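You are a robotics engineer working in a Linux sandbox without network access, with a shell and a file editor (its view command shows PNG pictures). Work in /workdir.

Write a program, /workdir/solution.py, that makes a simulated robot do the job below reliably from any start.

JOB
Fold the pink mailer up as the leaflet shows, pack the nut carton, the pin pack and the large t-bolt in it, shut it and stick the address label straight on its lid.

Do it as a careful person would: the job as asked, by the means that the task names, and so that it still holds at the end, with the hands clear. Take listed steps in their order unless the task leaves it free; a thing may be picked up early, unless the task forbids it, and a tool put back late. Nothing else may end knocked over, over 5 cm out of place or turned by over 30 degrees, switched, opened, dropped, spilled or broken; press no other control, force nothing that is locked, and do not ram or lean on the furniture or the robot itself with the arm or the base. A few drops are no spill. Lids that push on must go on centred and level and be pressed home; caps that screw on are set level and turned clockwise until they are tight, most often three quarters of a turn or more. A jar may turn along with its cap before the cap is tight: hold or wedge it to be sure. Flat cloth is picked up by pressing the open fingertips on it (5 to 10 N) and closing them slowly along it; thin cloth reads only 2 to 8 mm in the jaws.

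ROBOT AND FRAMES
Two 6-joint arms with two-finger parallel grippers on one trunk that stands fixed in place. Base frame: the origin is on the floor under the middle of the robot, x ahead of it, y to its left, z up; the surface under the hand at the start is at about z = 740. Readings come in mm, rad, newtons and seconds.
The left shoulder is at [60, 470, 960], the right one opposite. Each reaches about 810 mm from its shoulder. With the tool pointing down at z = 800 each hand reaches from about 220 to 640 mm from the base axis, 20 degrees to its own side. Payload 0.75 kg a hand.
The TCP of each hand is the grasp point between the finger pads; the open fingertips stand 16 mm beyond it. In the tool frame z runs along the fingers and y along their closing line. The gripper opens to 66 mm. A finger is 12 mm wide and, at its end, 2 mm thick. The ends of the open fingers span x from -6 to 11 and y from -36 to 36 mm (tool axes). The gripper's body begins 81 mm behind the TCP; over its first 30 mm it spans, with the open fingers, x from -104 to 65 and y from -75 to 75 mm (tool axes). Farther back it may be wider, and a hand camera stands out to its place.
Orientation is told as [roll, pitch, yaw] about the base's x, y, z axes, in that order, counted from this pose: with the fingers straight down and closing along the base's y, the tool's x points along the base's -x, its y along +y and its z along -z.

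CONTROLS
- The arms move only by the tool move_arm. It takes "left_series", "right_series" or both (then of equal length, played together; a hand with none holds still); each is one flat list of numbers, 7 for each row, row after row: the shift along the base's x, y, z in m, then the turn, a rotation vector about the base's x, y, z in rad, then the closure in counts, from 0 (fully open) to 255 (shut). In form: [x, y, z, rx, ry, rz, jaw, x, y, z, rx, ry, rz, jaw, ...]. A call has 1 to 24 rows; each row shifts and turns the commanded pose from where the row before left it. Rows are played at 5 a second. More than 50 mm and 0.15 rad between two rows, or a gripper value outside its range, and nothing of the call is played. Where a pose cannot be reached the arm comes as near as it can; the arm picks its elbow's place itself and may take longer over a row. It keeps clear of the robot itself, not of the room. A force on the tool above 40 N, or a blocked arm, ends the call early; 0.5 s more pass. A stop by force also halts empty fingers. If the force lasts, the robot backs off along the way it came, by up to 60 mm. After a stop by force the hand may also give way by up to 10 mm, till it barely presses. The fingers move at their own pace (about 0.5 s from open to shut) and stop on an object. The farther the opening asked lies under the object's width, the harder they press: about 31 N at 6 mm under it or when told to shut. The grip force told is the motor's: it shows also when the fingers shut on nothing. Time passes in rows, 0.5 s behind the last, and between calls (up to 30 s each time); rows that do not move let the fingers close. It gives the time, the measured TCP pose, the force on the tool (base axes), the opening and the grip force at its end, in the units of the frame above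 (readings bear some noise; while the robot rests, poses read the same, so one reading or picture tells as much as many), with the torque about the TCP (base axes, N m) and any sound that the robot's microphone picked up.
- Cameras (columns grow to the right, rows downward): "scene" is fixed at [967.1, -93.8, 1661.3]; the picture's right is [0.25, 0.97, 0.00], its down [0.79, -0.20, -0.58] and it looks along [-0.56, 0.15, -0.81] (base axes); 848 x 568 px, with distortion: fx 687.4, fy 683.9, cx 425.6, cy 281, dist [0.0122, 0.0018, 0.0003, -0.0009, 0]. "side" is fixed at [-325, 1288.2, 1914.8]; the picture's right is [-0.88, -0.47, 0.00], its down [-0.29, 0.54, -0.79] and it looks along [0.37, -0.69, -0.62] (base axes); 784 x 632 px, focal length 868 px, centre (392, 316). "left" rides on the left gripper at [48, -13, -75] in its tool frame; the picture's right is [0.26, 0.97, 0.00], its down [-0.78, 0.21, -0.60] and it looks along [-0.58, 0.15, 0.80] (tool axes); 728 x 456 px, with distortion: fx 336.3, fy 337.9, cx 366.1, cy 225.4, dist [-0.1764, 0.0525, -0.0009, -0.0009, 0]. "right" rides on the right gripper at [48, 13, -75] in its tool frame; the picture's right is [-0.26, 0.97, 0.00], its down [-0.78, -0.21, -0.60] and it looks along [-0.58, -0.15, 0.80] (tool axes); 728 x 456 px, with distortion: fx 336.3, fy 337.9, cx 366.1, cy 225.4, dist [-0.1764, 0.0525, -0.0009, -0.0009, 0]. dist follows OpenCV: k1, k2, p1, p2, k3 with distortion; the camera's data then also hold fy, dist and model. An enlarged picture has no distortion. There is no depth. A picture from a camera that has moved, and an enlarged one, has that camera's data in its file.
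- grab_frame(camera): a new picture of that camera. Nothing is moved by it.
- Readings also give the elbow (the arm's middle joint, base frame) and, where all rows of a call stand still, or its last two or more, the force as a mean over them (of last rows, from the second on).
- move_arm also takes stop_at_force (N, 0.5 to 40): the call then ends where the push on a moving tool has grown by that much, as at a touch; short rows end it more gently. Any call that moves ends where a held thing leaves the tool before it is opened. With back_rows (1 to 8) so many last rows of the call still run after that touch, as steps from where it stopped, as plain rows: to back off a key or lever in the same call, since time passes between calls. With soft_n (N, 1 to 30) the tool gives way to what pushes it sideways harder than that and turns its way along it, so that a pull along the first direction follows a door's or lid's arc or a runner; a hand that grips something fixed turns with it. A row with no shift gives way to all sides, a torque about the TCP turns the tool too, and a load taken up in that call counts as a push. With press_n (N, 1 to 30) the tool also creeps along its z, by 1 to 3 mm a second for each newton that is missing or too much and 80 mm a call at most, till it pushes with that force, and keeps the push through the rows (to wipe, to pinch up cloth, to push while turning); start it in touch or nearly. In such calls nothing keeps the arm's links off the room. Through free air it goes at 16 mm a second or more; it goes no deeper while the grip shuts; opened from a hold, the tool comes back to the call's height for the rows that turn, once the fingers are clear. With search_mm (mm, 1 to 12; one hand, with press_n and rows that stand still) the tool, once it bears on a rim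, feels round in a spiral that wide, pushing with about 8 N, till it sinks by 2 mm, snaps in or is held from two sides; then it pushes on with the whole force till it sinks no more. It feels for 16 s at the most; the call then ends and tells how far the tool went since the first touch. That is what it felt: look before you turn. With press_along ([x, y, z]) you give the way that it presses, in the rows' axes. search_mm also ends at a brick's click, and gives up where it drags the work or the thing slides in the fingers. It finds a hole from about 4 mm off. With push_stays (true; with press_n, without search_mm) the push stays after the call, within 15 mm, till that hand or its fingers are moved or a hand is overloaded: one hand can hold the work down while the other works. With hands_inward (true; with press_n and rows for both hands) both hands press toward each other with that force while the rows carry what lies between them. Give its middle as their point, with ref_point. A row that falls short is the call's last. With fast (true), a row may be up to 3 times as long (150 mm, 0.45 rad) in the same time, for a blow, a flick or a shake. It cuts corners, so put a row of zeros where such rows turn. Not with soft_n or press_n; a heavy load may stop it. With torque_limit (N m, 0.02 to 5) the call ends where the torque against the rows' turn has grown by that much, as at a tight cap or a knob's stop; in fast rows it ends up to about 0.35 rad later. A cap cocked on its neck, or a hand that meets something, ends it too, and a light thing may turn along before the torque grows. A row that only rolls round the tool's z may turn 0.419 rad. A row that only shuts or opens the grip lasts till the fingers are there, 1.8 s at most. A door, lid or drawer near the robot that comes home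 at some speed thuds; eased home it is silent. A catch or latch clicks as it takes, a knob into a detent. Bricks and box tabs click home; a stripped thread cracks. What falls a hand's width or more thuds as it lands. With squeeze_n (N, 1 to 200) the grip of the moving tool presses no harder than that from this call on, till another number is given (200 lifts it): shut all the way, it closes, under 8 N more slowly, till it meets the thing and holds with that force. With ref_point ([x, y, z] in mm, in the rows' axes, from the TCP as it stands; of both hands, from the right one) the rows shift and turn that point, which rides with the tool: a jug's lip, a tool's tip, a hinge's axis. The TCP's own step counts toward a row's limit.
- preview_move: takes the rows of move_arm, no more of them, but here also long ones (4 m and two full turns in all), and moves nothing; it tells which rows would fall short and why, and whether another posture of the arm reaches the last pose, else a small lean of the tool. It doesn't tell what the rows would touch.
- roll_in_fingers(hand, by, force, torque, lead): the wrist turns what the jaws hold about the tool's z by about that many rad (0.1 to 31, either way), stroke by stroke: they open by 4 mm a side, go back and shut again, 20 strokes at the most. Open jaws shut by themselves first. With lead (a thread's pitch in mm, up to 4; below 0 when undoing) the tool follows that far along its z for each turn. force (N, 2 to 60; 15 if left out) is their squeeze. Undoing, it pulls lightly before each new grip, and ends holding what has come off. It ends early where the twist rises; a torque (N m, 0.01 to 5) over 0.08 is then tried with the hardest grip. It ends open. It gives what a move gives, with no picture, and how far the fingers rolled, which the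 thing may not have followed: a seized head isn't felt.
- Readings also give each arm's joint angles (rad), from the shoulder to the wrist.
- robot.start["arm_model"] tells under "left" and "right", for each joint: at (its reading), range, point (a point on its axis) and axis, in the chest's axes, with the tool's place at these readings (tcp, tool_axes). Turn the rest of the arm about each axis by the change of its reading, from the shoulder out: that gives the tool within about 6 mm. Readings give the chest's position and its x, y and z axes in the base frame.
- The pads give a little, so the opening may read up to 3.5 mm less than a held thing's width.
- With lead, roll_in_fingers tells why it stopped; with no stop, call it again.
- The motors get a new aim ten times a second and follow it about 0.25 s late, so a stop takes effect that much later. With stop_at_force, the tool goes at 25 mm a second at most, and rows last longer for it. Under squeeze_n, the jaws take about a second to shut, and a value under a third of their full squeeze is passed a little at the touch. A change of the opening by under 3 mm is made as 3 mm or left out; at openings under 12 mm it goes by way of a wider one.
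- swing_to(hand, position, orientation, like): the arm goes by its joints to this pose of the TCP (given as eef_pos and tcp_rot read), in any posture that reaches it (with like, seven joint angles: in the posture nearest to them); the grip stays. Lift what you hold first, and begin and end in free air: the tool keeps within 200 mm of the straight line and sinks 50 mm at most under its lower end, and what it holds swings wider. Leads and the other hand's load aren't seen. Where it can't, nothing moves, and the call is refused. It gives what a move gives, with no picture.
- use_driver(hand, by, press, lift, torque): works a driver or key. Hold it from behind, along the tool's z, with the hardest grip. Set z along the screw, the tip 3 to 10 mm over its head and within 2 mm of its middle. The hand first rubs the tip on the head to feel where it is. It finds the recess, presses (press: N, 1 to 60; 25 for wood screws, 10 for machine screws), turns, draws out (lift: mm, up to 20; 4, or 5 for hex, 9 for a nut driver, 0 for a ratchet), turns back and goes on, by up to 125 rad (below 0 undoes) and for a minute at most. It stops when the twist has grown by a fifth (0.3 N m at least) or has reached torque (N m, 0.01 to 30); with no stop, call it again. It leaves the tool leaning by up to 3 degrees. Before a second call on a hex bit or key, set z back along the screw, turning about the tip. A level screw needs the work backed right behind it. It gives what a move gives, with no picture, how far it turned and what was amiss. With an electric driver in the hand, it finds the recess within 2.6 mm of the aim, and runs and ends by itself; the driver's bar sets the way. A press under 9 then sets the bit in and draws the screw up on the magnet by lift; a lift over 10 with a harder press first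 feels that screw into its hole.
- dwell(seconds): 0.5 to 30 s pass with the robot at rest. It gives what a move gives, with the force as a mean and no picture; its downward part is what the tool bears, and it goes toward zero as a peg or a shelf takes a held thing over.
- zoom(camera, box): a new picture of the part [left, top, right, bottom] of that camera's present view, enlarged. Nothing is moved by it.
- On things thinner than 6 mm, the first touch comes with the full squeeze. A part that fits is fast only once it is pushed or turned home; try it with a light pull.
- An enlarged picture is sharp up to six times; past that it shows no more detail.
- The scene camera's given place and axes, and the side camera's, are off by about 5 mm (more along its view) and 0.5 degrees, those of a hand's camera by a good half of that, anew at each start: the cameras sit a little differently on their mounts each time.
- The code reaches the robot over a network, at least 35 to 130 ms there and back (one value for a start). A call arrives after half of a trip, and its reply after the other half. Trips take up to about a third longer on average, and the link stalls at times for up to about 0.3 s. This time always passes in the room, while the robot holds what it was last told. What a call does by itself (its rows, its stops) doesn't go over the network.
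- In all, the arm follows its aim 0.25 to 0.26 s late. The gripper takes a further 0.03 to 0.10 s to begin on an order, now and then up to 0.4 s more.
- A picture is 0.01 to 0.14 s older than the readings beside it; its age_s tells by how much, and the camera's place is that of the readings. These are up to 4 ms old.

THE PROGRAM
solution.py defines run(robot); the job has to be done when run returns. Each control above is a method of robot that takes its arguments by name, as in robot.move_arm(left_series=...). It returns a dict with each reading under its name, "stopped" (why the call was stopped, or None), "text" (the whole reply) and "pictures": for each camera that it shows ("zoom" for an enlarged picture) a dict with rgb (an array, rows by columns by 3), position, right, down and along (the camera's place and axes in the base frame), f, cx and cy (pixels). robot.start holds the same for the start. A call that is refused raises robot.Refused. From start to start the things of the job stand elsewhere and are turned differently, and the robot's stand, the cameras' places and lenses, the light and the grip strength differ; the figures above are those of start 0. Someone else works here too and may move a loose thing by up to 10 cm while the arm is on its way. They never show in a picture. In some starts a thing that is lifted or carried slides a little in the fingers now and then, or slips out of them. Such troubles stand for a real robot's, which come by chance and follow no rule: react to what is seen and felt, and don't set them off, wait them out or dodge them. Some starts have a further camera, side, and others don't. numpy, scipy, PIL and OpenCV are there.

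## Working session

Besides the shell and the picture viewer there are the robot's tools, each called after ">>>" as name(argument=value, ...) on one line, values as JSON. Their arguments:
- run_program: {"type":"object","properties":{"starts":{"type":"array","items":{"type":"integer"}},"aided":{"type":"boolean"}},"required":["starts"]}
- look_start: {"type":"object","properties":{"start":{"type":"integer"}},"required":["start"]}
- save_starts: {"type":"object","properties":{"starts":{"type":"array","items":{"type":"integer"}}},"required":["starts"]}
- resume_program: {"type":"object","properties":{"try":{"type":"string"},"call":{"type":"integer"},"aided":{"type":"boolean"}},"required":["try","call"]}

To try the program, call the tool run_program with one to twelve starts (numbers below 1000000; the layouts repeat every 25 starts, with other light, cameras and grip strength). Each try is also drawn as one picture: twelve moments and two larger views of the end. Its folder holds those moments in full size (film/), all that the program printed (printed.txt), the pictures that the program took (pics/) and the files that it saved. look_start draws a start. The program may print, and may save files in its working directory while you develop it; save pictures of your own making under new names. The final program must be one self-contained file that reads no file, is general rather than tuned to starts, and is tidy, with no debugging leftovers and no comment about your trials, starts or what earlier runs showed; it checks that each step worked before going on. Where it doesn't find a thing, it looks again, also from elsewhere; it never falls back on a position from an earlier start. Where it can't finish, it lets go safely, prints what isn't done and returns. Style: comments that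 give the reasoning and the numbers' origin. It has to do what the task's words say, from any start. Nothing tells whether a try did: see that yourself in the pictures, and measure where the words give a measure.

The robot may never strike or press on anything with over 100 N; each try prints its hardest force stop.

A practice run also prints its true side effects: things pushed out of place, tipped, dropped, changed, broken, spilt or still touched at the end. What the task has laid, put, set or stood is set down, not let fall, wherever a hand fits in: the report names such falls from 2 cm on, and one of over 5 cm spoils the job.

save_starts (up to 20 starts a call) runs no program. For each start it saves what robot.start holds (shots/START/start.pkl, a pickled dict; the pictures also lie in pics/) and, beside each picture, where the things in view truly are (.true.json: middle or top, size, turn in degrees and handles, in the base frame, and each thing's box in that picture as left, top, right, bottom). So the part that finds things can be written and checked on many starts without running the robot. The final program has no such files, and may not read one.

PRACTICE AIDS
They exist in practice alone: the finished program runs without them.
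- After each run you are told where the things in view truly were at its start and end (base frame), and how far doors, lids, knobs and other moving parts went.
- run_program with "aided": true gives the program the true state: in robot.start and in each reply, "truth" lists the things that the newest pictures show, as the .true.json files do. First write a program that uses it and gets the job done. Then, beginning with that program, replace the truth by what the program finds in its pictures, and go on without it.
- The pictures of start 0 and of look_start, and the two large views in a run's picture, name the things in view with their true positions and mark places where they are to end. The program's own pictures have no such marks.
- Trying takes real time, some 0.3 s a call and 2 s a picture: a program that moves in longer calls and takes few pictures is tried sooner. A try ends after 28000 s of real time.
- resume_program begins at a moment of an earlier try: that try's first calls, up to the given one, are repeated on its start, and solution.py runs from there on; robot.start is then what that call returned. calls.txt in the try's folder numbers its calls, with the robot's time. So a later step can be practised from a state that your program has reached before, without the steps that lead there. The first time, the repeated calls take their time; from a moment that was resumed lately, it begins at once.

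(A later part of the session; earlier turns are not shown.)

```bash
cd /workdir; cat src/g_pack.py src/h_label.py
```

```text
# ---------------------------------------------------------------------------------------------
# Packing and shutting.
# ---------------------------------------------------------------------------------------------
def seen_again(rig, hand, thing, frame):
    """The frame of a thing that should lie just under a hand. It may have been moved meanwhile."""
    if not rig.real:
        return frame
    seen, share = refine(thing, [view_from(rig, hand)], frame)
    rig.check(share > 0.25 and np.linalg.norm(seen.origin - frame.origin) < 9 and abs(seen.yaw - frame.yaw) < 0.2,
              f'the {thing.name} is not where it should be')
    return seen


def pack(rig, mailer, item):
    """Takes an item from where it lies into the box."""
    lies = locate(rig, mailer, item, 'left') if rig.real else rig.room.frames.get(item)
    if lies and not in_box(mailer, lies.origin):
        room = rig.room
        try:
            rig.room = room.without(item, BOARD)
            carry(rig, mailer, item, lies)
        finally:
            rig.room = room
        rig.check(not rig.real or spot_in_box(rig, mailer, item), f'the {item.name} is not in the box')
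    rig.room = rig.room.without(item)


def carry(rig, mailer, item, lies):
    """The hand may be tilted across the item to take it, as the item then lines up with the pads. In the
    box the hand leans away from the nearer side wall."""
    def grip(frame, swing, tilt, opening):
        axes = axes_across(frame.way(0, np.cos(tilt), -np.sin(tilt)), *swing)
        height = 3 + 5.5 * abs(axes[2, 0]) + abs(np.sin(tilt)) * (item.waist + opening) / 2
        return Way(frame(item.balance, 0, height), axes, jaw_for(item.waist + opening))

    def goal(swing, spin):
        # A hand that is swung toward the front or the back wall sets the item down nearer the other.
        spare = 46 - item.rims[:, 0].max()
        u = 2 + np.clip(30 * swing[0] * np.cos(spin), -spare, spare)
        return Frame(*mailer.frame(u, item.place, 0)[:2], mailer.frame.yaw + spin, TABLE + CARD)

    def ways(option, lies):
        swing, tilt, spin, lean = option
        return grip(lies, swing, tilt, 22), grip(goal(swing, spin), swing, lean * np.cos(spin), 6)

    def stroke(option):
        take, put = ways(option, lies)
        return [backed_off(take, 45), take, backed_off(take, 65), backed_off(put, 80), backed_off(put, 40), put]

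    def check_grip():
        rig.check(-5 < arm.opening - item.waist < 3, f'the {item.name} is not in the fingers')

    card = mailer.cloud()
    options = [(2 * cost + 5 * abs(tilt) + 3 * more, (swing, tilt, spin, more - item.place / 350))
               for cost, swing in swings(0.45, 0.15) for tilt in (0, -0.22, 0.22) for spin in (0, np.pi) for more in (0, 0.12)]
    hand, plan = best_hand(rig, SIDE, options, stroke, card, item.name)
    arm = rig[hand]
    go_home(rig, other_hand(hand), card)
    travel(rig, hand, plan.poses[0].q, plan.poses[0].way.jaw, card)
    lies = seen_again(rig, hand, item, lies)
    take, put = ways(plan.option, lies)
    rig.move({hand: backed_off(take, 20)}, step=15, squeeze_n=item.squeeze)
    rig.settle([hand], 1.2, 2)
    rig.move({hand: [take] + [Way(jaw=SHUT)] * 8}, step=8, free=False)
    check_grip()
    arm.load = (lies(item.rims) - take.tip) @ take.axes
    rig.move({hand: [Way(take.tip + by * UP) for by in (10, 65)]}, step=14)
    check_grip()
    travel(rig, hand, plan.poses[3].q, card=card)
    rig.settle([hand], 1.5, 2)
    check_grip()
    rig.move({hand: Way(put.tip + 8 * UP)}, step=14)
    rig.settle([hand], 1.5, 1)
    rig.move({hand: Way(put.tip - 0.5 * UP)}, step=3, free=False)
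    check_grip()
    rig.move({hand: [Way(jaw=put.jaw)] * 5}, free=False)
    arm.load = NO_LOAD
    rig.move({hand: backed_off(put, 80)}, step=14)


class LidPinch(Pinch):
    """Holds the upright lid from the side, across the crease of a wing."""
    force = 6

    def __init__(self, mailer, side):
        super().__init__(mailer, 'lid', [(u, 58 * SIDE[side]) for u in (172, 160)], 36, [side + ' wing', 'back'])
        self.outward = mailer.frame.way(0, SIDE[side], 0)

    def options(self, hand):
        return [(0.15 * i + (abs(lean) - 1.1) ** 2, (spot, (lean, flip))) for i, spot in enumerate(self.spots)
                for lean in (-1.5, -1.3, -1.1, -0.9, 0.9, 1.1, 1.3, 1.5) for flip in (1, -1)]

    def stroke(self, hand, option):
        way = super().stroke(hand, option)[-1]
        return [Way(way.tip + by * self.outward, way.axes, way.jaw) for by in (85, 55, 25, 0)]

    def release(self, rig, hand):
        let_go(rig, hand, self.opening, 85 * self.outward)


def wall_pinch(mailer, side):
    """A hold on a finished side wall."""
    s = SIDE[side]
    return Pinch(mailer, side + ' outer', [(u, s * (85.5 + 32)) for u in (-25, -10, -35)], 26,
                 [side + part for part in (' top', ' inner', ' front ear', ' back ear')], mailer.frame(-10, 55 * s, 0))


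def fold_on_lid(rig, hand, mailer, name, places, radius, hold, end, seconds):
    """Folds the flap or a wing of the upright lid. Both fingers start behind it; the front one takes
    it round, and the back one stays behind the lid to squeeze against."""
    _, point, out, _ = PANELS[name]
    axes = mailer.placing('lid')[0]
    outward, inward, start = axes @ vec(*out, 0), axes[:, 2], mailer.angles[name]

    def ways(option):
        place, swing, flip = option
        origin = mailer.point('lid', flat(place))
        tool = tool_axes(-turn(swing * inward) @ outward, flip * inward)

        def way(angle, clear=0.0):
            ray, back = (outward * np.cos(rad(a)) + inward * np.sin(rad(a)) for a in (angle, angle - 90))
            tip = origin + radius * ray + (np.interp(angle, (60, 120), (2.5, CARD / 2)) + clear) * back
            opening = max((tip - origin) @ inward, 0) + np.interp(angle, (90, 130, 175), (20, 4, CARD / 2))
            return Way(tip - inward * opening / 2, tool, jaw_for(opening))

        near, left = way(start, 10), way(0.5 * end, 12)
        enter = [Way(near.tip + 45 * outward, tool, near.jaw), near]
        leave = [way(a, 2) for a in np.linspace(end, 0.6 * end, 4)] + [left, Way(left.tip + 40 * outward, tool, left.jaw)]
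        return enter, [way(a) for a in np.linspace(start, end, 13)], leave

    def stroke(option):
        enter, fold, leave = ways(option)
        return [enter[0], *fold[::3], leave[-1]]

    options = [(0.15 * i + swing ** 2, (place, swing, flip)) for i, place in enumerate(places)
               for swing in np.arange(-0.8, 0.81, 0.2) for flip in (1, -1)]
    enter, fold, leave = ways(with_holder(rig, [hand], mailer, name, options, stroke, hold, (0, 90), ['lid'])[1])
    rig.move({hand: enter[1]}, step=15, squeeze_n=15)
    rig.settle([hand], 2, 1)
    rig.move({hand: fold + [Way()] * int(2 + 5 * seconds)}, step=12, free=False)
    rig.move({hand: leave}, step=16, free=False)
    hold.release(rig, other_hand(hand))


def on_lid(mailer, angle, reach, v):
    """A point on the outside of the lid. A push on the lid leans the back wall in by a degree."""
    return mailer.bent({'back': 91, 'lid': angle}).point('lid', (111.5 + reach, v, 0))


def lid_options():
    return [(abs(v) / 40 + 2 * cost, (v, swing)) for v in (-15, 0, 15) for cost, swing in swings(0.6)]


def lower_lid(rig, mailer):
    """Pushes the lid down so far that it stays half shut, with its wings in the box."""
    def ways(option):
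        v, swing = option
        axes = axes_across(mailer.frame.way(1, 0, 0), *swing)
        # Sliding down the lid, the fingers also press the box on the table, which keeps it in place.
        return [finger_way(on_lid(mailer, a, np.interp(a, (0, 45), (90, 68)), v) + mailer.frame.way(3, 0, 0), axes, 0, 0)
                for a in np.linspace(mailer.angles['lid'] - 8, 74, 10)]

    def stroke(option):
        way = ways(option)
        return [backed_off(way[0], 50), *way[::3], backed_off(way[-1], 80)]

    hand, plan = best_hand(rig, SIDE, lid_options(), stroke, (), 'lid')
    way = ways(plan.option)
    go_home(rig, other_hand(hand), mailer.cloud())
    travel(rig, hand, plan.poses[0].q, SHUT, mailer.cloud())
    rig.move({hand: way[0]}, step=15)
    rig.move({hand: way[1:] + [Way()] * 20}, step=10, free=False)
    rig.move({hand: backed_off(way[-1], 80)}, step=15)


class Backstop:
    """Shut fingertips behind the back wall, which keep the box from sliding away."""
    touched = ['back', 'lid']

    def __init__(self, mailer):
        self.mailer = mailer

    def options(self, hand):
        return [(abs(v) / 100 + (lean - 0.6) ** 2 + (back - 0.3) ** 2, (v, lean, back, roll)) for v in (0, 15)
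                for lean in (0.4, 0.7, 1.0) for back in (-0.1, 0.1, 0.3) for roll in np.arange(4) * np.pi / 2]

    def stroke(self, hand, option):
        v, lean, back, roll = option
        s, frame = SIDE[hand], self.mailer.frame
        body = frame.way(np.sin(back), s * np.cos(back) * np.sin(lean), np.cos(back) * np.cos(lean))
        axes = tool_axes(-body, frame.way(1, 0, 0)) @ about_z(roll)
        way = Way(frame(68, s * v, 49), axes, SHUT)
        # It is the flank of the fingers that meets the wall's upper edge.
        way.tip -= frame.way(hand_gap(way, frame([(53.5, s * (v + by), 58) for by in range(0, 70, 3)])), 0, 0)
        return [Way(way.tip + frame.way(*by), axes, SHUT) for by in ((15, 0, 45), (12, 0, 0), (0, 0, 0))]

    def take(self, rig, hand, way):
        rig.move({hand: Way(way.tip + self.mailer.frame.way(7, 0, 0))}, step=15)
        rig.settle([hand], 1.5, 1)
        rig.move({hand: way}, step=4, rest=1)

    def release(self, rig, hand):
        rig.move({hand: [Way(rig[hand].goal.tip + self.mailer.frame.way(15, 0, up)) for up in (0, 45)]}, step=15)


def shut_lid(rig, mailer):
    """The back finger lowers the lid while the front one bends the flap in till it is past the front wall."""
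    lid, flap = mailer.angles['lid'], mailer.angles['flap']

    def ways(option):
        v, (sideways, flip) = option

        def pressing(angle, reach, tilt, opening=66, push=0):
            closing = mailer.frame.way(np.cos(rad(tilt)), 0, np.sin(rad(tilt)))
            return finger_way(on_lid(mailer, angle, reach, v), axes_across(closing, sideways, flip), flip, opening,
                              push=-push * UP)

        def tucking(angle, bend, reach, radius):
            bent = mailer.bent({'back': 91, 'lid': angle, 'flap': bend})
            push = np.interp(bend, (flap, 110), (0, 3)) * bent.placing('flap')[0][:, 2]
            return pair_way(on_lid(mailer, angle, reach, v), bent.point('flap', (215.5 + radius, v, 0)), sideways, flip, push=push)

        high = min(lid + 2, 50)
        tuck = [tucking(*at) for at in ((lid, flap - 8, 78, 35), (high, 85, 76, 38), (high, 105, 73, 38), (high + 4, 124, 70, 37),
                                        (60, 124, 70, 35), (68, 116, 69, 30))]
        press = [pressing(69, 71, 15, 56), pressing(77, 78, 8), pressing(84, 86, 3), pressing(89, 90, 2),
                 pressing(89, 90, 2, push=8)]
        return tuck, press

    def stroke(option):
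        tuck, press = ways(option)
        return [backed_off(tuck[0], 45), *tuck[::3], press[-1], backed_off(press[-1], 40)]

    hold = Backstop(mailer)
    hand, option = with_holder(rig, SIDE, mailer, 'lid', lid_options(), stroke, hold, (lid, 90), list(PANELS)[1:])
    tuck, press = ways(option)
    rig.move({hand: backed_off(tuck[0], 8)}, step=15, squeeze_n=8)
    rig.settle([hand], 1.5, 2)
    rig.move({hand: tuck}, step=10, free=False)
    rig.move({hand: press}, step=8, free=False)
    rig.wait(5)
    rig.move({hand: backed_off(press[-2], 40)}, step=8)
    hold.release(rig, other_hand(hand))


# ---------------------------------------------------------------------------------------------
# The label. Its frame lies at the middle of the free end, with x toward the feeder.
# ---------------------------------------------------------------------------------------------
LABEL_LENGTH, LABEL_WIDTH, LABEL_LEVEL, GRIP_DEPTH = 80.0, 60.0, 815.0, 10.0


def label_axes(frame, pitch, swing):
    return axes_across(frame.way(np.sin(pitch), 0, np.cos(pitch)), *swing)


def lower_finger_way(frame, pitch, swing, x, z, opening, order=None):
    """The waypoint that has the tip of the finger under the label at x and z of the frame."""
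    axes = label_axes(frame, pitch, swing)
    return Way(frame(x, 0, z) + swing[1] * axes[:, 1] * opening / 2, axes, jaw_for(opening if order is None else order))


def taking_ways(label, pitch, swing):
    """The lower finger lifts the free end till it lies along the finger; then the upper one closes."""
    into, across = vec(np.cos(pitch), -np.sin(pitch)), vec(np.sin(pitch), np.cos(pitch))

    def way(edge, opening=50):
        return lower_finger_way(label, pitch, swing, *(edge + GRIP_DEPTH * into), opening)

    arc = [20 * vec(1 - np.cos(a), np.sin(a)) for a in np.linspace(0, 0.8 * pitch, 6)]
    come = [way(vec(-10, 50)), way(vec(-10, 0)), way(-3 * across)]
    close = [way(arc[-1], opening) for opening in (36, 22, 10, 0)] + [Way(jaw=SHUT)] * 5
    peel = [way(arc[-1] + by, 0) for by in ((5, 12), (18, 38), (30, 62), (26, 105))]
    return come, [way(edge) for edge in arc], close, peel


def label_place(mailer):
    """Where the label is to lie on the lid: 22 mm right of the middle, as the leaflet shows."""
    return Frame(*mailer.frame(-LABEL_LENGTH / 2, -22, 0)[:2], mailer.frame.yaw, TABLE + 58.5)


def laying_ways(place, last, swing):
    """The far end of the label is set on the lid and the rest rolled down from there, the hand ending
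    at the pitch `last`. The opened fingers then draw back from under the near end."""
    def way(slope, tilt, clear=0.0, opening=0, back=0.0):
        chord = (LABEL_LENGTH - GRIP_DEPTH) * (1 - 0.07 * (tilt - slope) ** 2 * min(slope / 0.35, 1))
        return lower_finger_way(place, tilt, swing, LABEL_LENGTH - chord * np.cos(slope) - back, chord * np.sin(slope) + clear, opening)

    start = max(last, 0.9)
    come = [way(start + 0.05, start, clear) for clear in (50, 6)]
    lay = [way(s, np.interp(s, (0.3, start), (last, start))) for s in np.linspace(start + 0.05, 0.07, 12)]
    leave = [way(0.07, last, 0, opening) for opening in (4, 8, 12, 16, 16, 16)]
    return come, lay, leave + [way(0.07, last, clear, 16, back) for back, clear in ((6, 0), (14, 1), (22, 5), (24, 20))]


def stick_label(rig, mailer):
    hand, card, place = 'right', mailer.cloud(), label_place(mailer)
    feeder = locate(rig, mailer, FEEDER, hand) if rig.real else rig.room.frames[FEEDER]

    def taking(option):
        come, lift, close, peel = taking_ways(Frame(*feeder.origin[:2], feeder.yaw, LABEL_LEVEL), *option)
        return [come[0], come[1], lift[-1], close[3], peel[-1]]

    def laying(option):
        come, lay, leave = laying_ways(place, *option)
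        return [come[0], *lay[::4], lay[-1], leave[-2], backed_off(leave[-1], 30)]

    def lay_plan(take):
        options = [(abs(last - 0.7), (last, take.option[1])) for last in np.arange(0.6, 1.3, 0.1)]
        return Stroke(rig, hand, options, laying).best(limit=rig.limit)

    room = rig.room
    try:
        # The fingers come close to the feeder's front, so there only its top counts.
        rig.room = room.having(FEEDER, Frame(*feeder(16, 0, 0)[:2], feeder.yaw, TABLE - 14))
        takes = [take for flip in (1, -1) for take in Stroke(
            rig, hand, [(2 * (pitch - 0.7) + cost, (pitch, swing)) for pitch in np.arange(0.7, 1.41, 0.1)
                        for cost, swing in swings(0.6) if swing[1] == flip], taking, card).best(count=4)]
    finally:
        rig.room = room
    plans = [(take, lay) for take in takes for lay in lay_plan(take)]
    if not plans:
        raise Trouble('the hands cannot get at the label')
    take, lay = min(plans, key=lambda both: both[0].cost + both[1].cost)
    rig.cost = max(rig.cost, lay.cost)
    go_home(rig, 'left', card)
    travel(rig, hand, take.poses[0].q, take.poses[0].way.jaw, card)
    come, lift, close, peel = taking_ways(Frame(*feeder.origin[:2], feeder.yaw, LABEL_LEVEL), *take.option)
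    rig.move({hand: come[1]}, step=12, squeeze_n=12)
    rig.settle([hand], 1.2, 2)
    rig.move({hand: come[2:] + lift}, step=4)
    rig.move({hand: close}, step=4)
    rig.move({hand: peel}, step=6, free=False)
    rig[hand].load = np.array([(x, 0, z) for x in (-30, 0, 30) for z in (0, 35, 70)], float)
    come, down, leave = laying_ways(place, *lay.option)
    travel(rig, hand, lay.poses[0].q, card=card)
    rig.move({hand: come[1]}, step=12)
    rig.settle([hand], 1.2, 2)
    rig.move({hand: down}, step=5)
    rig[hand].load = NO_LOAD
    rig.move({hand: leave}, step=4)
    rig.move({hand: backed_off(leave[-1], 30)})


def press_label(rig, mailer):
    """Dabs the label down all over, from the end that was laid first."""
    place = label_place(mailer)
    spots = [place(x, y * (-1) ** i, -2) for i, x in enumerate((70, 50, 30, 10)) for y in (-19, 0, 19)]

    def ways(option):
        swing, yaw = option
        return [finger_way(point, axes_across(place.way(np.cos(yaw), np.sin(yaw), 0), *swing), 0, 0) for point in spots]

    def stroke(option):
        way = ways(option)
        return [backed_off(way[0], 40), way[2], way[-1], backed_off(way[-1], 40)]

    hand, plan = best_hand(rig, SIDE, [(cost, (swing, yaw)) for cost, swing in swings(0.6) for yaw in (0, 0.8, 1.6, 2.4)],
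                           stroke, (), 'label')
    go_home(rig, other_hand(hand), mailer.cloud())
    travel(rig, hand, plan.poses[0].q, SHUT, mailer.cloud())
    for way in ways(plan.option):
        rig.move({hand: [backed_off(way, 10), way, *[Way(push=-7 * UP)] * 3, Way(), backed_off(way, 10)]}, step=8, free=False)
    rig.move({hand: plan.poses[-1].way})
```

```bash
cd /workdir; cat src/e_plan.py src/z_dev.py
```

```text
# ---------------------------------------------------------------------------------------------
# Keeping clear. The hand is a set of solids measured on pictures of it, in the tool's x, its y and
# the distance behind the fingertips. Everything else is a cloud of points.
# ---------------------------------------------------------------------------------------------
HAND_BLOCKS = np.array([[(-25, -75, 87), (22, 75, 115)],  # rail
                        [(20, -25, 87), (64, 25, 110)],  # camera
                        [(-116, -23, 104), (-25, 23, 155)],  # bracket opposite the camera
                        [(-38, -36, 115), (36, 36, 245)]], float)  # wrist
FOREARM_RADIUS = 38.0
# The plate that the arms stand on overhangs the table up to x = 170; their feet taper upward from it.
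PLATE = np.array([(x, y, z) for x, z in ((170, 775), (170, 803), (170, 833), (140, 833), (105, 833), (70, 833))
                  for y in range(-590, 591, 20)]
                 + [(60 + r * np.cos(a), y + r * np.sin(a), z) for r, z in ((85, 865), (70, 900), (55, 935))
                    for a in np.linspace(-1.6, 1.6, 11) for y in (-470, 470)], float)


# The robot refuses poses that it believes to touch the plate. Its belief, as preview_move tells it, is
# met within 4 mm by these balls (x, y, z from the fingertips, radius) on the hand as the motors read it.
HAND_BALLS = np.array([(x, s * y, -depth, r) for s in (-1, 1) for x, y, depth, r in (
    (-3, 31, 11, 18), (-4, 38, 41, 26), (-4, 38, 70, 39), (-4, 54, 99, 31), (-75, 0, 141, 51), (38, 11, 105, 29))], float)


def believed_gap(hand, q):
    tcp, axes = forward(hand, q)
    balls = tcp + (HAND_BALLS[:, :3] + TIP) @ axes.T
    return (np.hypot((balls[:, 0] - 170).clip(0), (balls[:, 2] - 823).clip(0)) - HAND_BALLS[:, 3]).min()


def finger_size(depth):
    return np.minimum(5.5 + 0.36 * depth, 28), np.minimum(1.5 + 0.45 * depth, 26)


def block_rims(low, high, step):
    (x0, y0, z0), (x1, y1, z1) = low, high
    ring = along_lines([(x0, y0), (x0, y1), (x1, y1), (x1, y0)], step)
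    return np.vstack([np.column_stack([ring, np.full(len(ring), z)]) for z in np.linspace(z0, z1, int((z1 - z0) / 35) + 2)])


BODY_POINTS = np.vstack([block_rims(*block, 26) for block in HAND_BLOCKS])


def opening_at(jaw):
    return 66 * (1 - jaw / 255)


@functools.cache
def hand_points(opening):
    fingers = [(i * finger_size(d)[0], j * (opening / 2 + finger_size(d)[1]), d)
               for d in (0, 14, 28, 42, 56, 70) for i in (-1, 0, 1) for j in (-1, 1)]
    return np.vstack([fingers, BODY_POINTS]) * (1, 1, -1)


def finger_solids(way):
    """The corners of a solid round each finger."""
    half = opening_at(way.jaw) / 2
    return [way.tip + np.array([(i * (finger_size(d)[0] + 2), s * (half + y), -d) for d in (-2, 30, 60, 80) for i in (-1, 1)
                                for y in (-2, finger_size(d)[1] + 2)]) @ way.axes.T for s in (-1, 1)]


def hand_gap(way, points):
    """The least distance from the hand to the points; below 0 where one lies inside it."""
    p = (points - way.tip) @ way.axes * (1, 1, -1)
    p = p[(np.abs(p - (-26, 0, 122)) < (140, 125, 175)).all(1)]
    if not len(p):
        return 50.0
    out = np.maximum(HAND_BLOCKS[:, None, 0] - p, p - HAND_BLOCKS[:, None, 1])
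    gap = (np.linalg.norm(out.clip(0), axis=2) + out.max(2).clip(max=0)).min()
    wide, thick = finger_size(p[:, 2])
    fingers = np.max([0.94 * (np.abs(p[:, 0]) - wide), -p[:, 2], p[:, 2] - 88,
                      0.91 * (np.abs(p[:, 1]) - opening_at(way.jaw) / 2 - thick)], 0)
    return min(gap, fingers.min(), 50.0)


class Posed:
    """An arm at a waypoint."""

    def __init__(self, arm, way, q):
        self.way, self.q = way, q
        elbow, wrist = chain(arm.hand, q + arm.offsets)[:2]
        self.forearm = wrist + arm.shift + np.outer(np.arange(9) / 8, elbow - wrist)
        self.points = way.tip + hand_points(round(opening_at(way.jaw))) @ way.axes.T
        self.load = way.tip + arm.load @ way.axes.T

    def gap_to(self, points):
        if not len(points):
            return 50.0
        return min(hand_gap(self.way, points), cdist(self.forearm, points).min() - FOREARM_RADIUS,
                   cdist(self.load, points).min(initial=60) - 4)

    def gap_to_arm(self, other):
        if cdist(self.points[::7], other.points[::7]).min() > 110:
            return 50.0
        return min(self.gap_to(other.points), other.gap_to(self.points),
                   cdist(self.forearm, other.forearm).min() - 2 * FOREARM_RADIUS)


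def posed_now(arm):
    return Posed(arm, Way(*arm.pose(), arm.goal.jaw), arm.q)


def lack(have, want):
    """0 where there is as much as wanted, 1 where there is none; it goes on rising from there."""
    return (max(want - have, 0) / want) ** 2


def follow(arm, ways):
    """The arm at each of the waypoints, and a cost for the worst posture; None where it cannot follow."""
    path, cost = [], 0.0
    for way in ways:
        q = arm.joints_for(way.tip, way.axes, path[-1] if path else None)
        if q is None or (spare := np.minimum(q - JOINT_MIN, JOINT_MAX - q) - 0.08).min() < 0:
            return None
        # A straight wrist or elbow makes the joints race.
        cost = max(cost, 6 * lack(q[4], 0.55) + 6 * lack(q[2] - 0.25, 0.55) + 0.05 * q[3] ** 2 + 0.01 * q[5] ** 2
                   + 9 * lack(believed_gap(arm.hand, q) - 5, 15) + 5 * lack(spare[[0, 1, 3, 5]].min(), 0.3))
        path.append(q)
    return [Posed(arm, way, q) for way, q in zip(ways, path)], cost


# A stroke that costs 2 just grazes the card or passes a thing at 7 mm. Up to FAIR it is taken as it is.
FAIR, HOPELESS = 4.0, 11.0


class Choice:
    def __init__(self, cost, option, poses):
        self.cost, self.option, self.poses = cost, option, poses


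class Stroke:
    """The options (cost, option) of a hand for a stroke, given as ways(option) -> waypoints. Cost is added
    for a poor posture and for coming near the table, the things on it and the given points of card."""

    def __init__(self, rig, hand, options, ways, card=()):
        self.rig, self.hand, self.ways, self.card = rig, hand, ways, card
        self.options, self.known = sorted(options, key=lambda o: o[0]), {}

    def judge(self, cost, option):
        poses, posture = follow(self.rig[self.hand], self.ways(option)) or ([], np.inf)
        cost += posture
        for weight, wanted, gap in ((8, 15, lambda p: p.points[36:, 2].min() - TABLE), (2, 8, lambda p: p.gap_to(self.card)),
                                    (8, 15, lambda p: p.gap_to(self.rig.room.points))):
            if cost < HOPELESS:
                cost += weight * lack(min(map(gap, poses)), wanted)
        return Choice(cost, option, poses)

    def best(self, others=(), count=1, limit=HOPELESS):
        """The cheapest choices, with cost added for coming near the given poses of the other arm."""
        best = []
        for i, (cost, option) in enumerate(self.options):
            if cost >= limit:
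                break
            alone = self.known[i] = self.known.get(i) or self.judge(cost, option)
            cost = alone.cost
            for mine, other in ((mine, other) for mine in alone.poses[::-1] for other in others):
                if cost >= limit:
                    break
                cost = max(cost, alone.cost + 8 * lack(mine.gap_to_arm(other), 25))
            if cost < limit:
                best = sorted(best + [Choice(cost, option, alone.poses)], key=lambda c: c.cost)[:count]
                limit = best[-1].cost if len(best) == count else limit
        return best


def best_hand(rig, hands, options, ways, card, what, others=()):
    """The hand that does a stroke at the least cost, and how."""
    plans = [(hand, plan) for hand in hands for plan in Stroke(rig, hand, options, ways, card).best(others, 1, rig.limit)]
    if not plans:
        raise Trouble(f'the hands cannot get at the {what}')
    hand, plan = min(plans, key=lambda each: each[1].cost)
    rig.cost = max(rig.cost, plan.cost)
    return hand, plan


def best_pair(rig, firsts, seconds, what):
    """The cheapest way to do one of the strokes `firsts` while the other hand does its stroke in `seconds`."""
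    best, limit = None, rig.limit
    for hand, first in sorted(((s.hand, c) for s in firsts for c in s.best((), 8, limit)), key=lambda each: each[1].cost):
        for second in seconds[other_hand(hand)].best(first.poses, 1, limit - first.cost - 0.1):
            best, limit = (hand, first, second), first.cost + second.cost
    if best is None:
        raise Trouble(f'the hands cannot get at the {what}')
    rig.cost = max(rig.cost, limit)
    return best


def other_hand(hand):
    return 'left' if hand == 'right' else 'right'


def travel(rig, hand, q, jaw=None, card=()):
    """Goes to the joint angles q through free air: straight in the joints where that is clear, else
    by way of higher places."""
    arm, other = rig[hand], posed_now(rig[other_hand(hand)])
    jaw = arm.goal.jaw if jaw is None else jaw
    start = arm.joints_for(arm.goal.tip, arm.goal.axes, arm.q)
    start = arm.q if start is None else start

    def raised(q, by):
        tip, axes = arm.pose(q)
        for inward in (0.3, 0.7, 1.2):
            up = arm.joints_for(tip + by * (UP + inward * unit((shoulder(hand) - tip) * (0.3, 1, 0))), axes, q)
            if up is not None and (up > JOINT_MIN + 0.05).all() and (up < JOINT_MAX - 0.05).all():
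                return up
        return q

    def poses_on(corners):
        poses = []
        for a, b in zip(corners, corners[1:]):
            (p0, a0), (p1, a1) = arm.pose(a), arm.pose(b)
            count = int(max(np.linalg.norm(p1 - p0) / 30, (np.abs(b - a) * (19, 19, 14, 9, 9, 9)).max())) + 1
            poses += [Posed(arm, Way(*arm.pose(x), jaw), x) for x in np.linspace(a, b, count + 1)[1:]]
        return poses

    def gaps(p):
        return vec(p.points[:, 2].min() - TABLE, p.gap_to(rig.room.points), p.gap_to_arm(other) - 10, p.gap_to(card) + 8,
                   believed_gap(hand, p.q))

    wanted = np.minimum(20, np.minimum(*[gaps(Posed(arm, Way(*arm.pose(x), jaw), x)) for x in (start, q)]) - 2)
    routes = [[], [raised(start, 50), raised(q, 50)], [raised(start, 120), raised(q, 120)],
              [raised(start, 100), arm.lookout, raised(q, 100)], [raised(start, 190), raised(q, 190)]]
    best = None
    for route in routes:
        poses = poses_on([start, *route, q])
        spare = min((gaps(p) - wanted).min() for p in poses)
        if best is None or spare > best[0]:
            best = spare, poses
        if spare >= 0:
            break
    if best[0] < -12:
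        raise Trouble(f'there is no clear way for the {hand} hand')
    rig.move({hand: [p.way for p in best[1]]}, step=48)


def go_home(rig, hand, card=()):
    q = rig[hand].lookout
    if np.abs(q - rig[hand].q).max() > 0.1:
        travel(rig, hand, q, card=card)
    if rig[hand].goal.jaw != OPEN:
        rig.move({hand: Way(jaw=OPEN)}, rest=2)

# ------------------------------------------------------------------ DEV ONLY
import pickle, time, sys
np.set_printoptions(precision=1, suppress=True, linewidth=200)
class Spy:
    def __init__(s, robot):
        s._r=robot; s.start=robot.start; s.Refused=robot.Refused; s.n=0; s.truth={}; s.t=0; s._truth(robot.start)
    def _truth(s,r):
        for t in r.get('truth') or []: s.truth[t['name'].replace('pink mailer ','')]=dict(t,call=s.n)
    def __getattr__(s,name):
        f=getattr(s._r,name)
        def g(**k):
            r=f(**k); s.n+=1; s._truth(r); s.t=r.get('time_s',s.t); s.last=r
            for l in r['text'].split('\n'):
                if any(x in l for x in('short','stopped','sound','hear','click','thud','slip','left the')): LOG('   ! call',s.n,l[:130])
            return r
        return g
LOGS=[]; STEPS=[]; STATES={}; DEV=dict(snap=(),stop=None,echo=False,mm=150,cams=('scene',),keep=False); CAMS={}; RIG=[]
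def LOG(*a):
    LOGS.append(' '.join(map(str,a)))
    if DEV['echo']: _print(*a)
_print=print
def print(*a): LOGS.append('>> '+' '.join(map(str,a))); _print('[%d]'%RIG[0].robot.n,*a)
TN={'front':'front wall','back':'back wall','lid':'lid','flap':'tuck flap'}
for _s in SIDE: TN.update({_s+' front ear':_s+' front ear',_s+' back ear':_s+' back ear',_s+' outer':_s+' outer wall',_s+' top':_s+' wall top',_s+' inner':_s+' inner wall',_s+' wing':_s+' lid wing'})
def AB(n): return ''.join(w[0] for w in n.split()) if ' ' in n else n
def true_frame(spy): m=spy.truth['pink mailer']; return Frame(*m['centre'][:2],rad(m['yaw']+90))
def angles(spy,fresh=3,M=None,loose=()):
    if 'pink mailer' not in spy.truth: return ' '.join('%s=%d'%(AB(k),M.angles[k]) for k in loose)
    m=spy.truth['pink mailer']; out='true (%d %d %d) t%s'%(*m['centre'][:2],m['yaw']+90,m['tilt'])
    for k,n in TN.items():
        t=spy.truth.get(n); t=t['now'] if t and t['call']>spy.n-fresh else None
        if M is None:
            if t is not None and abs(t)>1.5 and (abs(t-90)>2.6 or k in('lid','flap','front','back')): out+=' %s=%d'%(AB(k),t)
        elif k in loose or (t is not None and abs(t-M.angles[k])>3.5): out+=' %s=%d/%s'%(AB(k),M.angles[k],'?' if t is None else int(t))
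    return out
def err(rig,h):
    a=rig[h]; p,R=a.pose(); return '%s dP %s F %s op %.1f'%(h[0],p-a.goal.tip,a.force.round(),a.opening)
def snap(rig,name,point,mm,cams):
    spy=rig.robot
    for cam in cams:
        if cam in SIDE: rgb=spy.grab_frame(camera=cam)['pictures'][cam]['rgb']
        elif cam in CAMS:
            c=Camera(CAMS[cam]); u=c.project(point); h=mm*c.focal[0]/((point-c.place)@c.axes[:,2]); H,W=c.rgb.shape[:2]; w=h*W/H
            l=np.clip(u[0]-w,0,W-2*w);t=np.clip(u[1]-h,0,H-2*h)
            rgb=spy.zoom(camera=cam,box=[int(x) for x in(l,t,l+2*w,t+2*h)])['pictures']['zoom']['rgb']
        else: continue
        cv2.imwrite('s_%04d_%s_%s.jpg'%(spy.n,name,cam),rgb[...,::-1])
THINGS={t.name:t for t in(BOARD,FEEDER,*ITEMS)}
def fr(f): return (*f.origin[:2],f.yaw,f.origin[2])
def save(rig,M):
    STATES[rig.robot.n]=pickle.dumps(dict(n=rig.robot.n,arms={h:{k:(dict(v.__dict__) if isinstance(v,Way) else v) for k,v in a.__dict__.items() if k!='eye'} for h,a in rig.arms.items()},
        M=(fr(M.frame),M.angles),frames={t.name:fr(f) for t,f in rig.room.frames.items()},clutter=np.packbits(rig.room.clutter),table=np.packbits(rig.room.table),done=[s.what for s in STEPS if s.finished],cams={k:dict(v,rgb=np.zeros(v['rgb'].shape[:2]+(0,),'u1')) for k,v in CAMS.items()}))
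class Stop(Exception): pass
def wrap_(name,after):
    f=globals()[name]
    def g(rig,*a,**k):
        r=f(rig,*a,**k)
        if rig.real: after(rig,r,sys._getframe(1).f_code.co_name,*a,**k)
        return r
    globals()[name]=g
def _survey(rig,M,caller,old,loose,*a,**k):
    LOG('%4d %4.0fs seen (%.1f %.1f %.1f)'%(rig.robot.n,rig.robot.t,*M.frame.origin[:2],np.degrees(M.frame.yaw)),angles(rig.robot,3,M,loose),'sh',SH[-1])
    DEV['M']=M
    if caller in('work_through','run','slide_to'): save(rig,M)
wrap_('survey',_survey)
SH=[0]; _fit=fit_mailer
def fit_mailer(cams,M,loose):
    r=_fit(cams,M,loose); SH.append([round(float(s.share(r[0])),2) for s in r[1]]); spy=RIG[0].robot
    if DEV['keep'] or min(SH[-1])<.8: pickle.dump(dict(cams=[(c.picture,c.place,c.axes) for c in cams],M=(fr(M.frame),M.angles),loose=loose,truth=spy.truth),open('view_%04d.pkl'%spy.n,'wb'))
    return r
_o=lambda c:(np.round(np.hstack(c.option),2).tolist(),round(float(c.cost),1))
wrap_('best_hand',lambda rig,r,c,hands,o,s,card,what,*a,**k:LOG('     plan',what,r[0][0],_o(r[1])))
wrap_('best_pair',lambda rig,r,c,f,s,what,*a:LOG('     plan',what,r[0][0],_o(r[1]),_o(r[2])))
wrap_('best_place',lambda rig,r,c,M,steps:LOG('  PLACE',r.origin[:2].round(),round(np.degrees(r.yaw)),'edge',rig.room.edge,'cpu %.0f'%time.process_time()))
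def _loc(rig,F,c,M,th,*a,**k):
    t=rig.robot.truth.get({'board':'sample board','label':'address label'}.get(th.name,th.name)); P=F(40,0,0) if th is FEEDER else F.origin
    LOG('%4d located'%rig.robot.n,th.name,P,round(np.degrees(F.yaw)),t and (t['centre'],t['yaw']+(90 if th is FEEDER else -90),t['tilt']))
wrap_('locate',_loc)
wrap_('seen_again',lambda rig,F,c,h,th,old:_loc(rig,F,c,None,th) or LOG('      shift',old.local(F.origin)))
_rf=refine
def refine(th,v,f):
    r=_rf(th,v,f); LOG('        share',th.name,'%.2f'%r[1]); return r
wrap_('spot_in_box',lambda rig,F,c,M,th:_loc(rig,F,c,M,th) if F else LOG('      NOT in box',th.name))
wrap_('look_round',lambda rig,r,c,M,views:LOG('   table',CELLS[rig.room.table>0].min(0),CELLS[rig.room.table>0].max(0)) or cv2.imwrite('table.png',np.dstack([np.uint8(127+127*mosaic(views,'wood',TABLE)),rig.room.table*255,rig.room.clutter*255])[::-1,::-1]))
wrap_('felt_height',lambda rig,r,*a:LOG('       felt %.1f'%r))
_fa=fit_arms
def fit_arms(*a):
    r=_fa(*a); LOG('calibrated',r[1].round(),r[0].origin,'%.1f'%np.degrees(r[0].yaw)); return r
_si=Step.__init__
def _init(s,what,acts,*a,**k):
    def w(act):
        def g(rig,M):
            if rig.real:
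                if DEV['stop'] and DEV['stop'] in what: raise Stop
                LOG('%4d =='%rig.robot.n,what,s.attempts); DEV['now']=what
            return act(rig,M)
        return g
    _si(s,what,[w(x) for x in acts],*a,**k); STEPS.append(s)
Step.__init__=_init
_mv=Rig.move
def _move(rig,paths,*a,**k):
    try: _mv(rig,paths,*a,**k)
    except Trouble:
        if rig.real:
            f=sys._getframe(1); LOG('   trouble in',f.f_code.co_name,f.f_lineno,*[(err(rig,h),rig[h].pose()[0]) for h in SIDE]); snap(rig,'trouble',rig[list(paths)[0]].pose()[0],150,('scene','side'))
        raise
    f=sys._getframe(1)
    if rig.real and any(x==f.f_code.co_name or x=='%s:%d'%(f.f_code.co_name,f.f_lineno) for x in DEV['snap']) and DEV.get('in','') in DEV.get('now',''):
        h=list(paths)[0]; snap(rig,f.f_code.co_name,rig[h].pose()[0],DEV['mm'],[h if c=='hand' else c for c in DEV['cams']]+[h]*(f.f_code.co_name in DEV.get('hand',()))); LOG('%4d    '%rig.robot.n,f.f_code.co_name,f.f_lineno,angles(rig.robot,len(DEV['cams'])),err(rig,h))
Rig.move=_move
_ri=Rig.__init__
def _rinit(rig,robot): _ri(rig,robot); RIG.append(rig)
Rig.__init__=_rinit
def restore(robot,st):
    rig=Rig(robot); robot.n=st['n']; CAMS.update(st['cams'])
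    for h,d in st['arms'].items():
        for k,v in d.items():
            if k=='goal': w=Way(); w.__dict__.update(v); v=w
            setattr(rig[h],k,v)
    rig.room=Room({THINGS[n]:Frame(*f) for n,f in st['frames'].items()},np.unpackbits(st['clutter']).reshape(CELLS.shape[:2]),np.unpackbits(st['table']).reshape(CELLS.shape[:2]) if 'table' in st else np.uint8(CELLS[...,0]>st['edge']))
    return rig,Mailer(Frame(*st['M'][0]),st['M'][1])
def resumed(robot):
    rig,M=restore(robot,STATE); stages=[creasing_steps(),forming_steps(),packing_steps(),shutting_steps()]
    for s in STEPS: s.finished=s.what in STATE['done']
    if DEV.get('stay',1):
        bp=best_place; n=[0]
        def first(rig,M,steps):
            n[0]+=1; return M.frame if n[0]==1 and rehearse(rig,M,steps[0])[1] else bp(rig,M,steps)
        globals()['best_place']=first
    try:
        for steps in stages: M=work_through(rig,M,steps)
    except Trouble as t: print('giving up',t); withdraw(rig)
_run=run
def run(robot):
    robot=Spy(robot); CAMS.update({k:v for k,v in robot.start['pictures'].items() if k not in SIDE}); t=time.process_time()
    try: (DEV.get('run') or (resumed if STATE else _run))(robot)
    except Stop: pass
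    finally:
        pickle.dump(STATES,open('states.pkl','wb')); pickle.dump(robot.truth,open('truth.pkl','wb')); open('log.txt','w').write('\n'.join(LOGS)+'\n')
        _print('end: call',robot.n,'t %.0f cpu %.0f'%(robot.t,time.process_time()-t),'retries',[(s.what,s.attempts) for s in STEPS if s.attempts>1],'last',DEV.get('now'))
```

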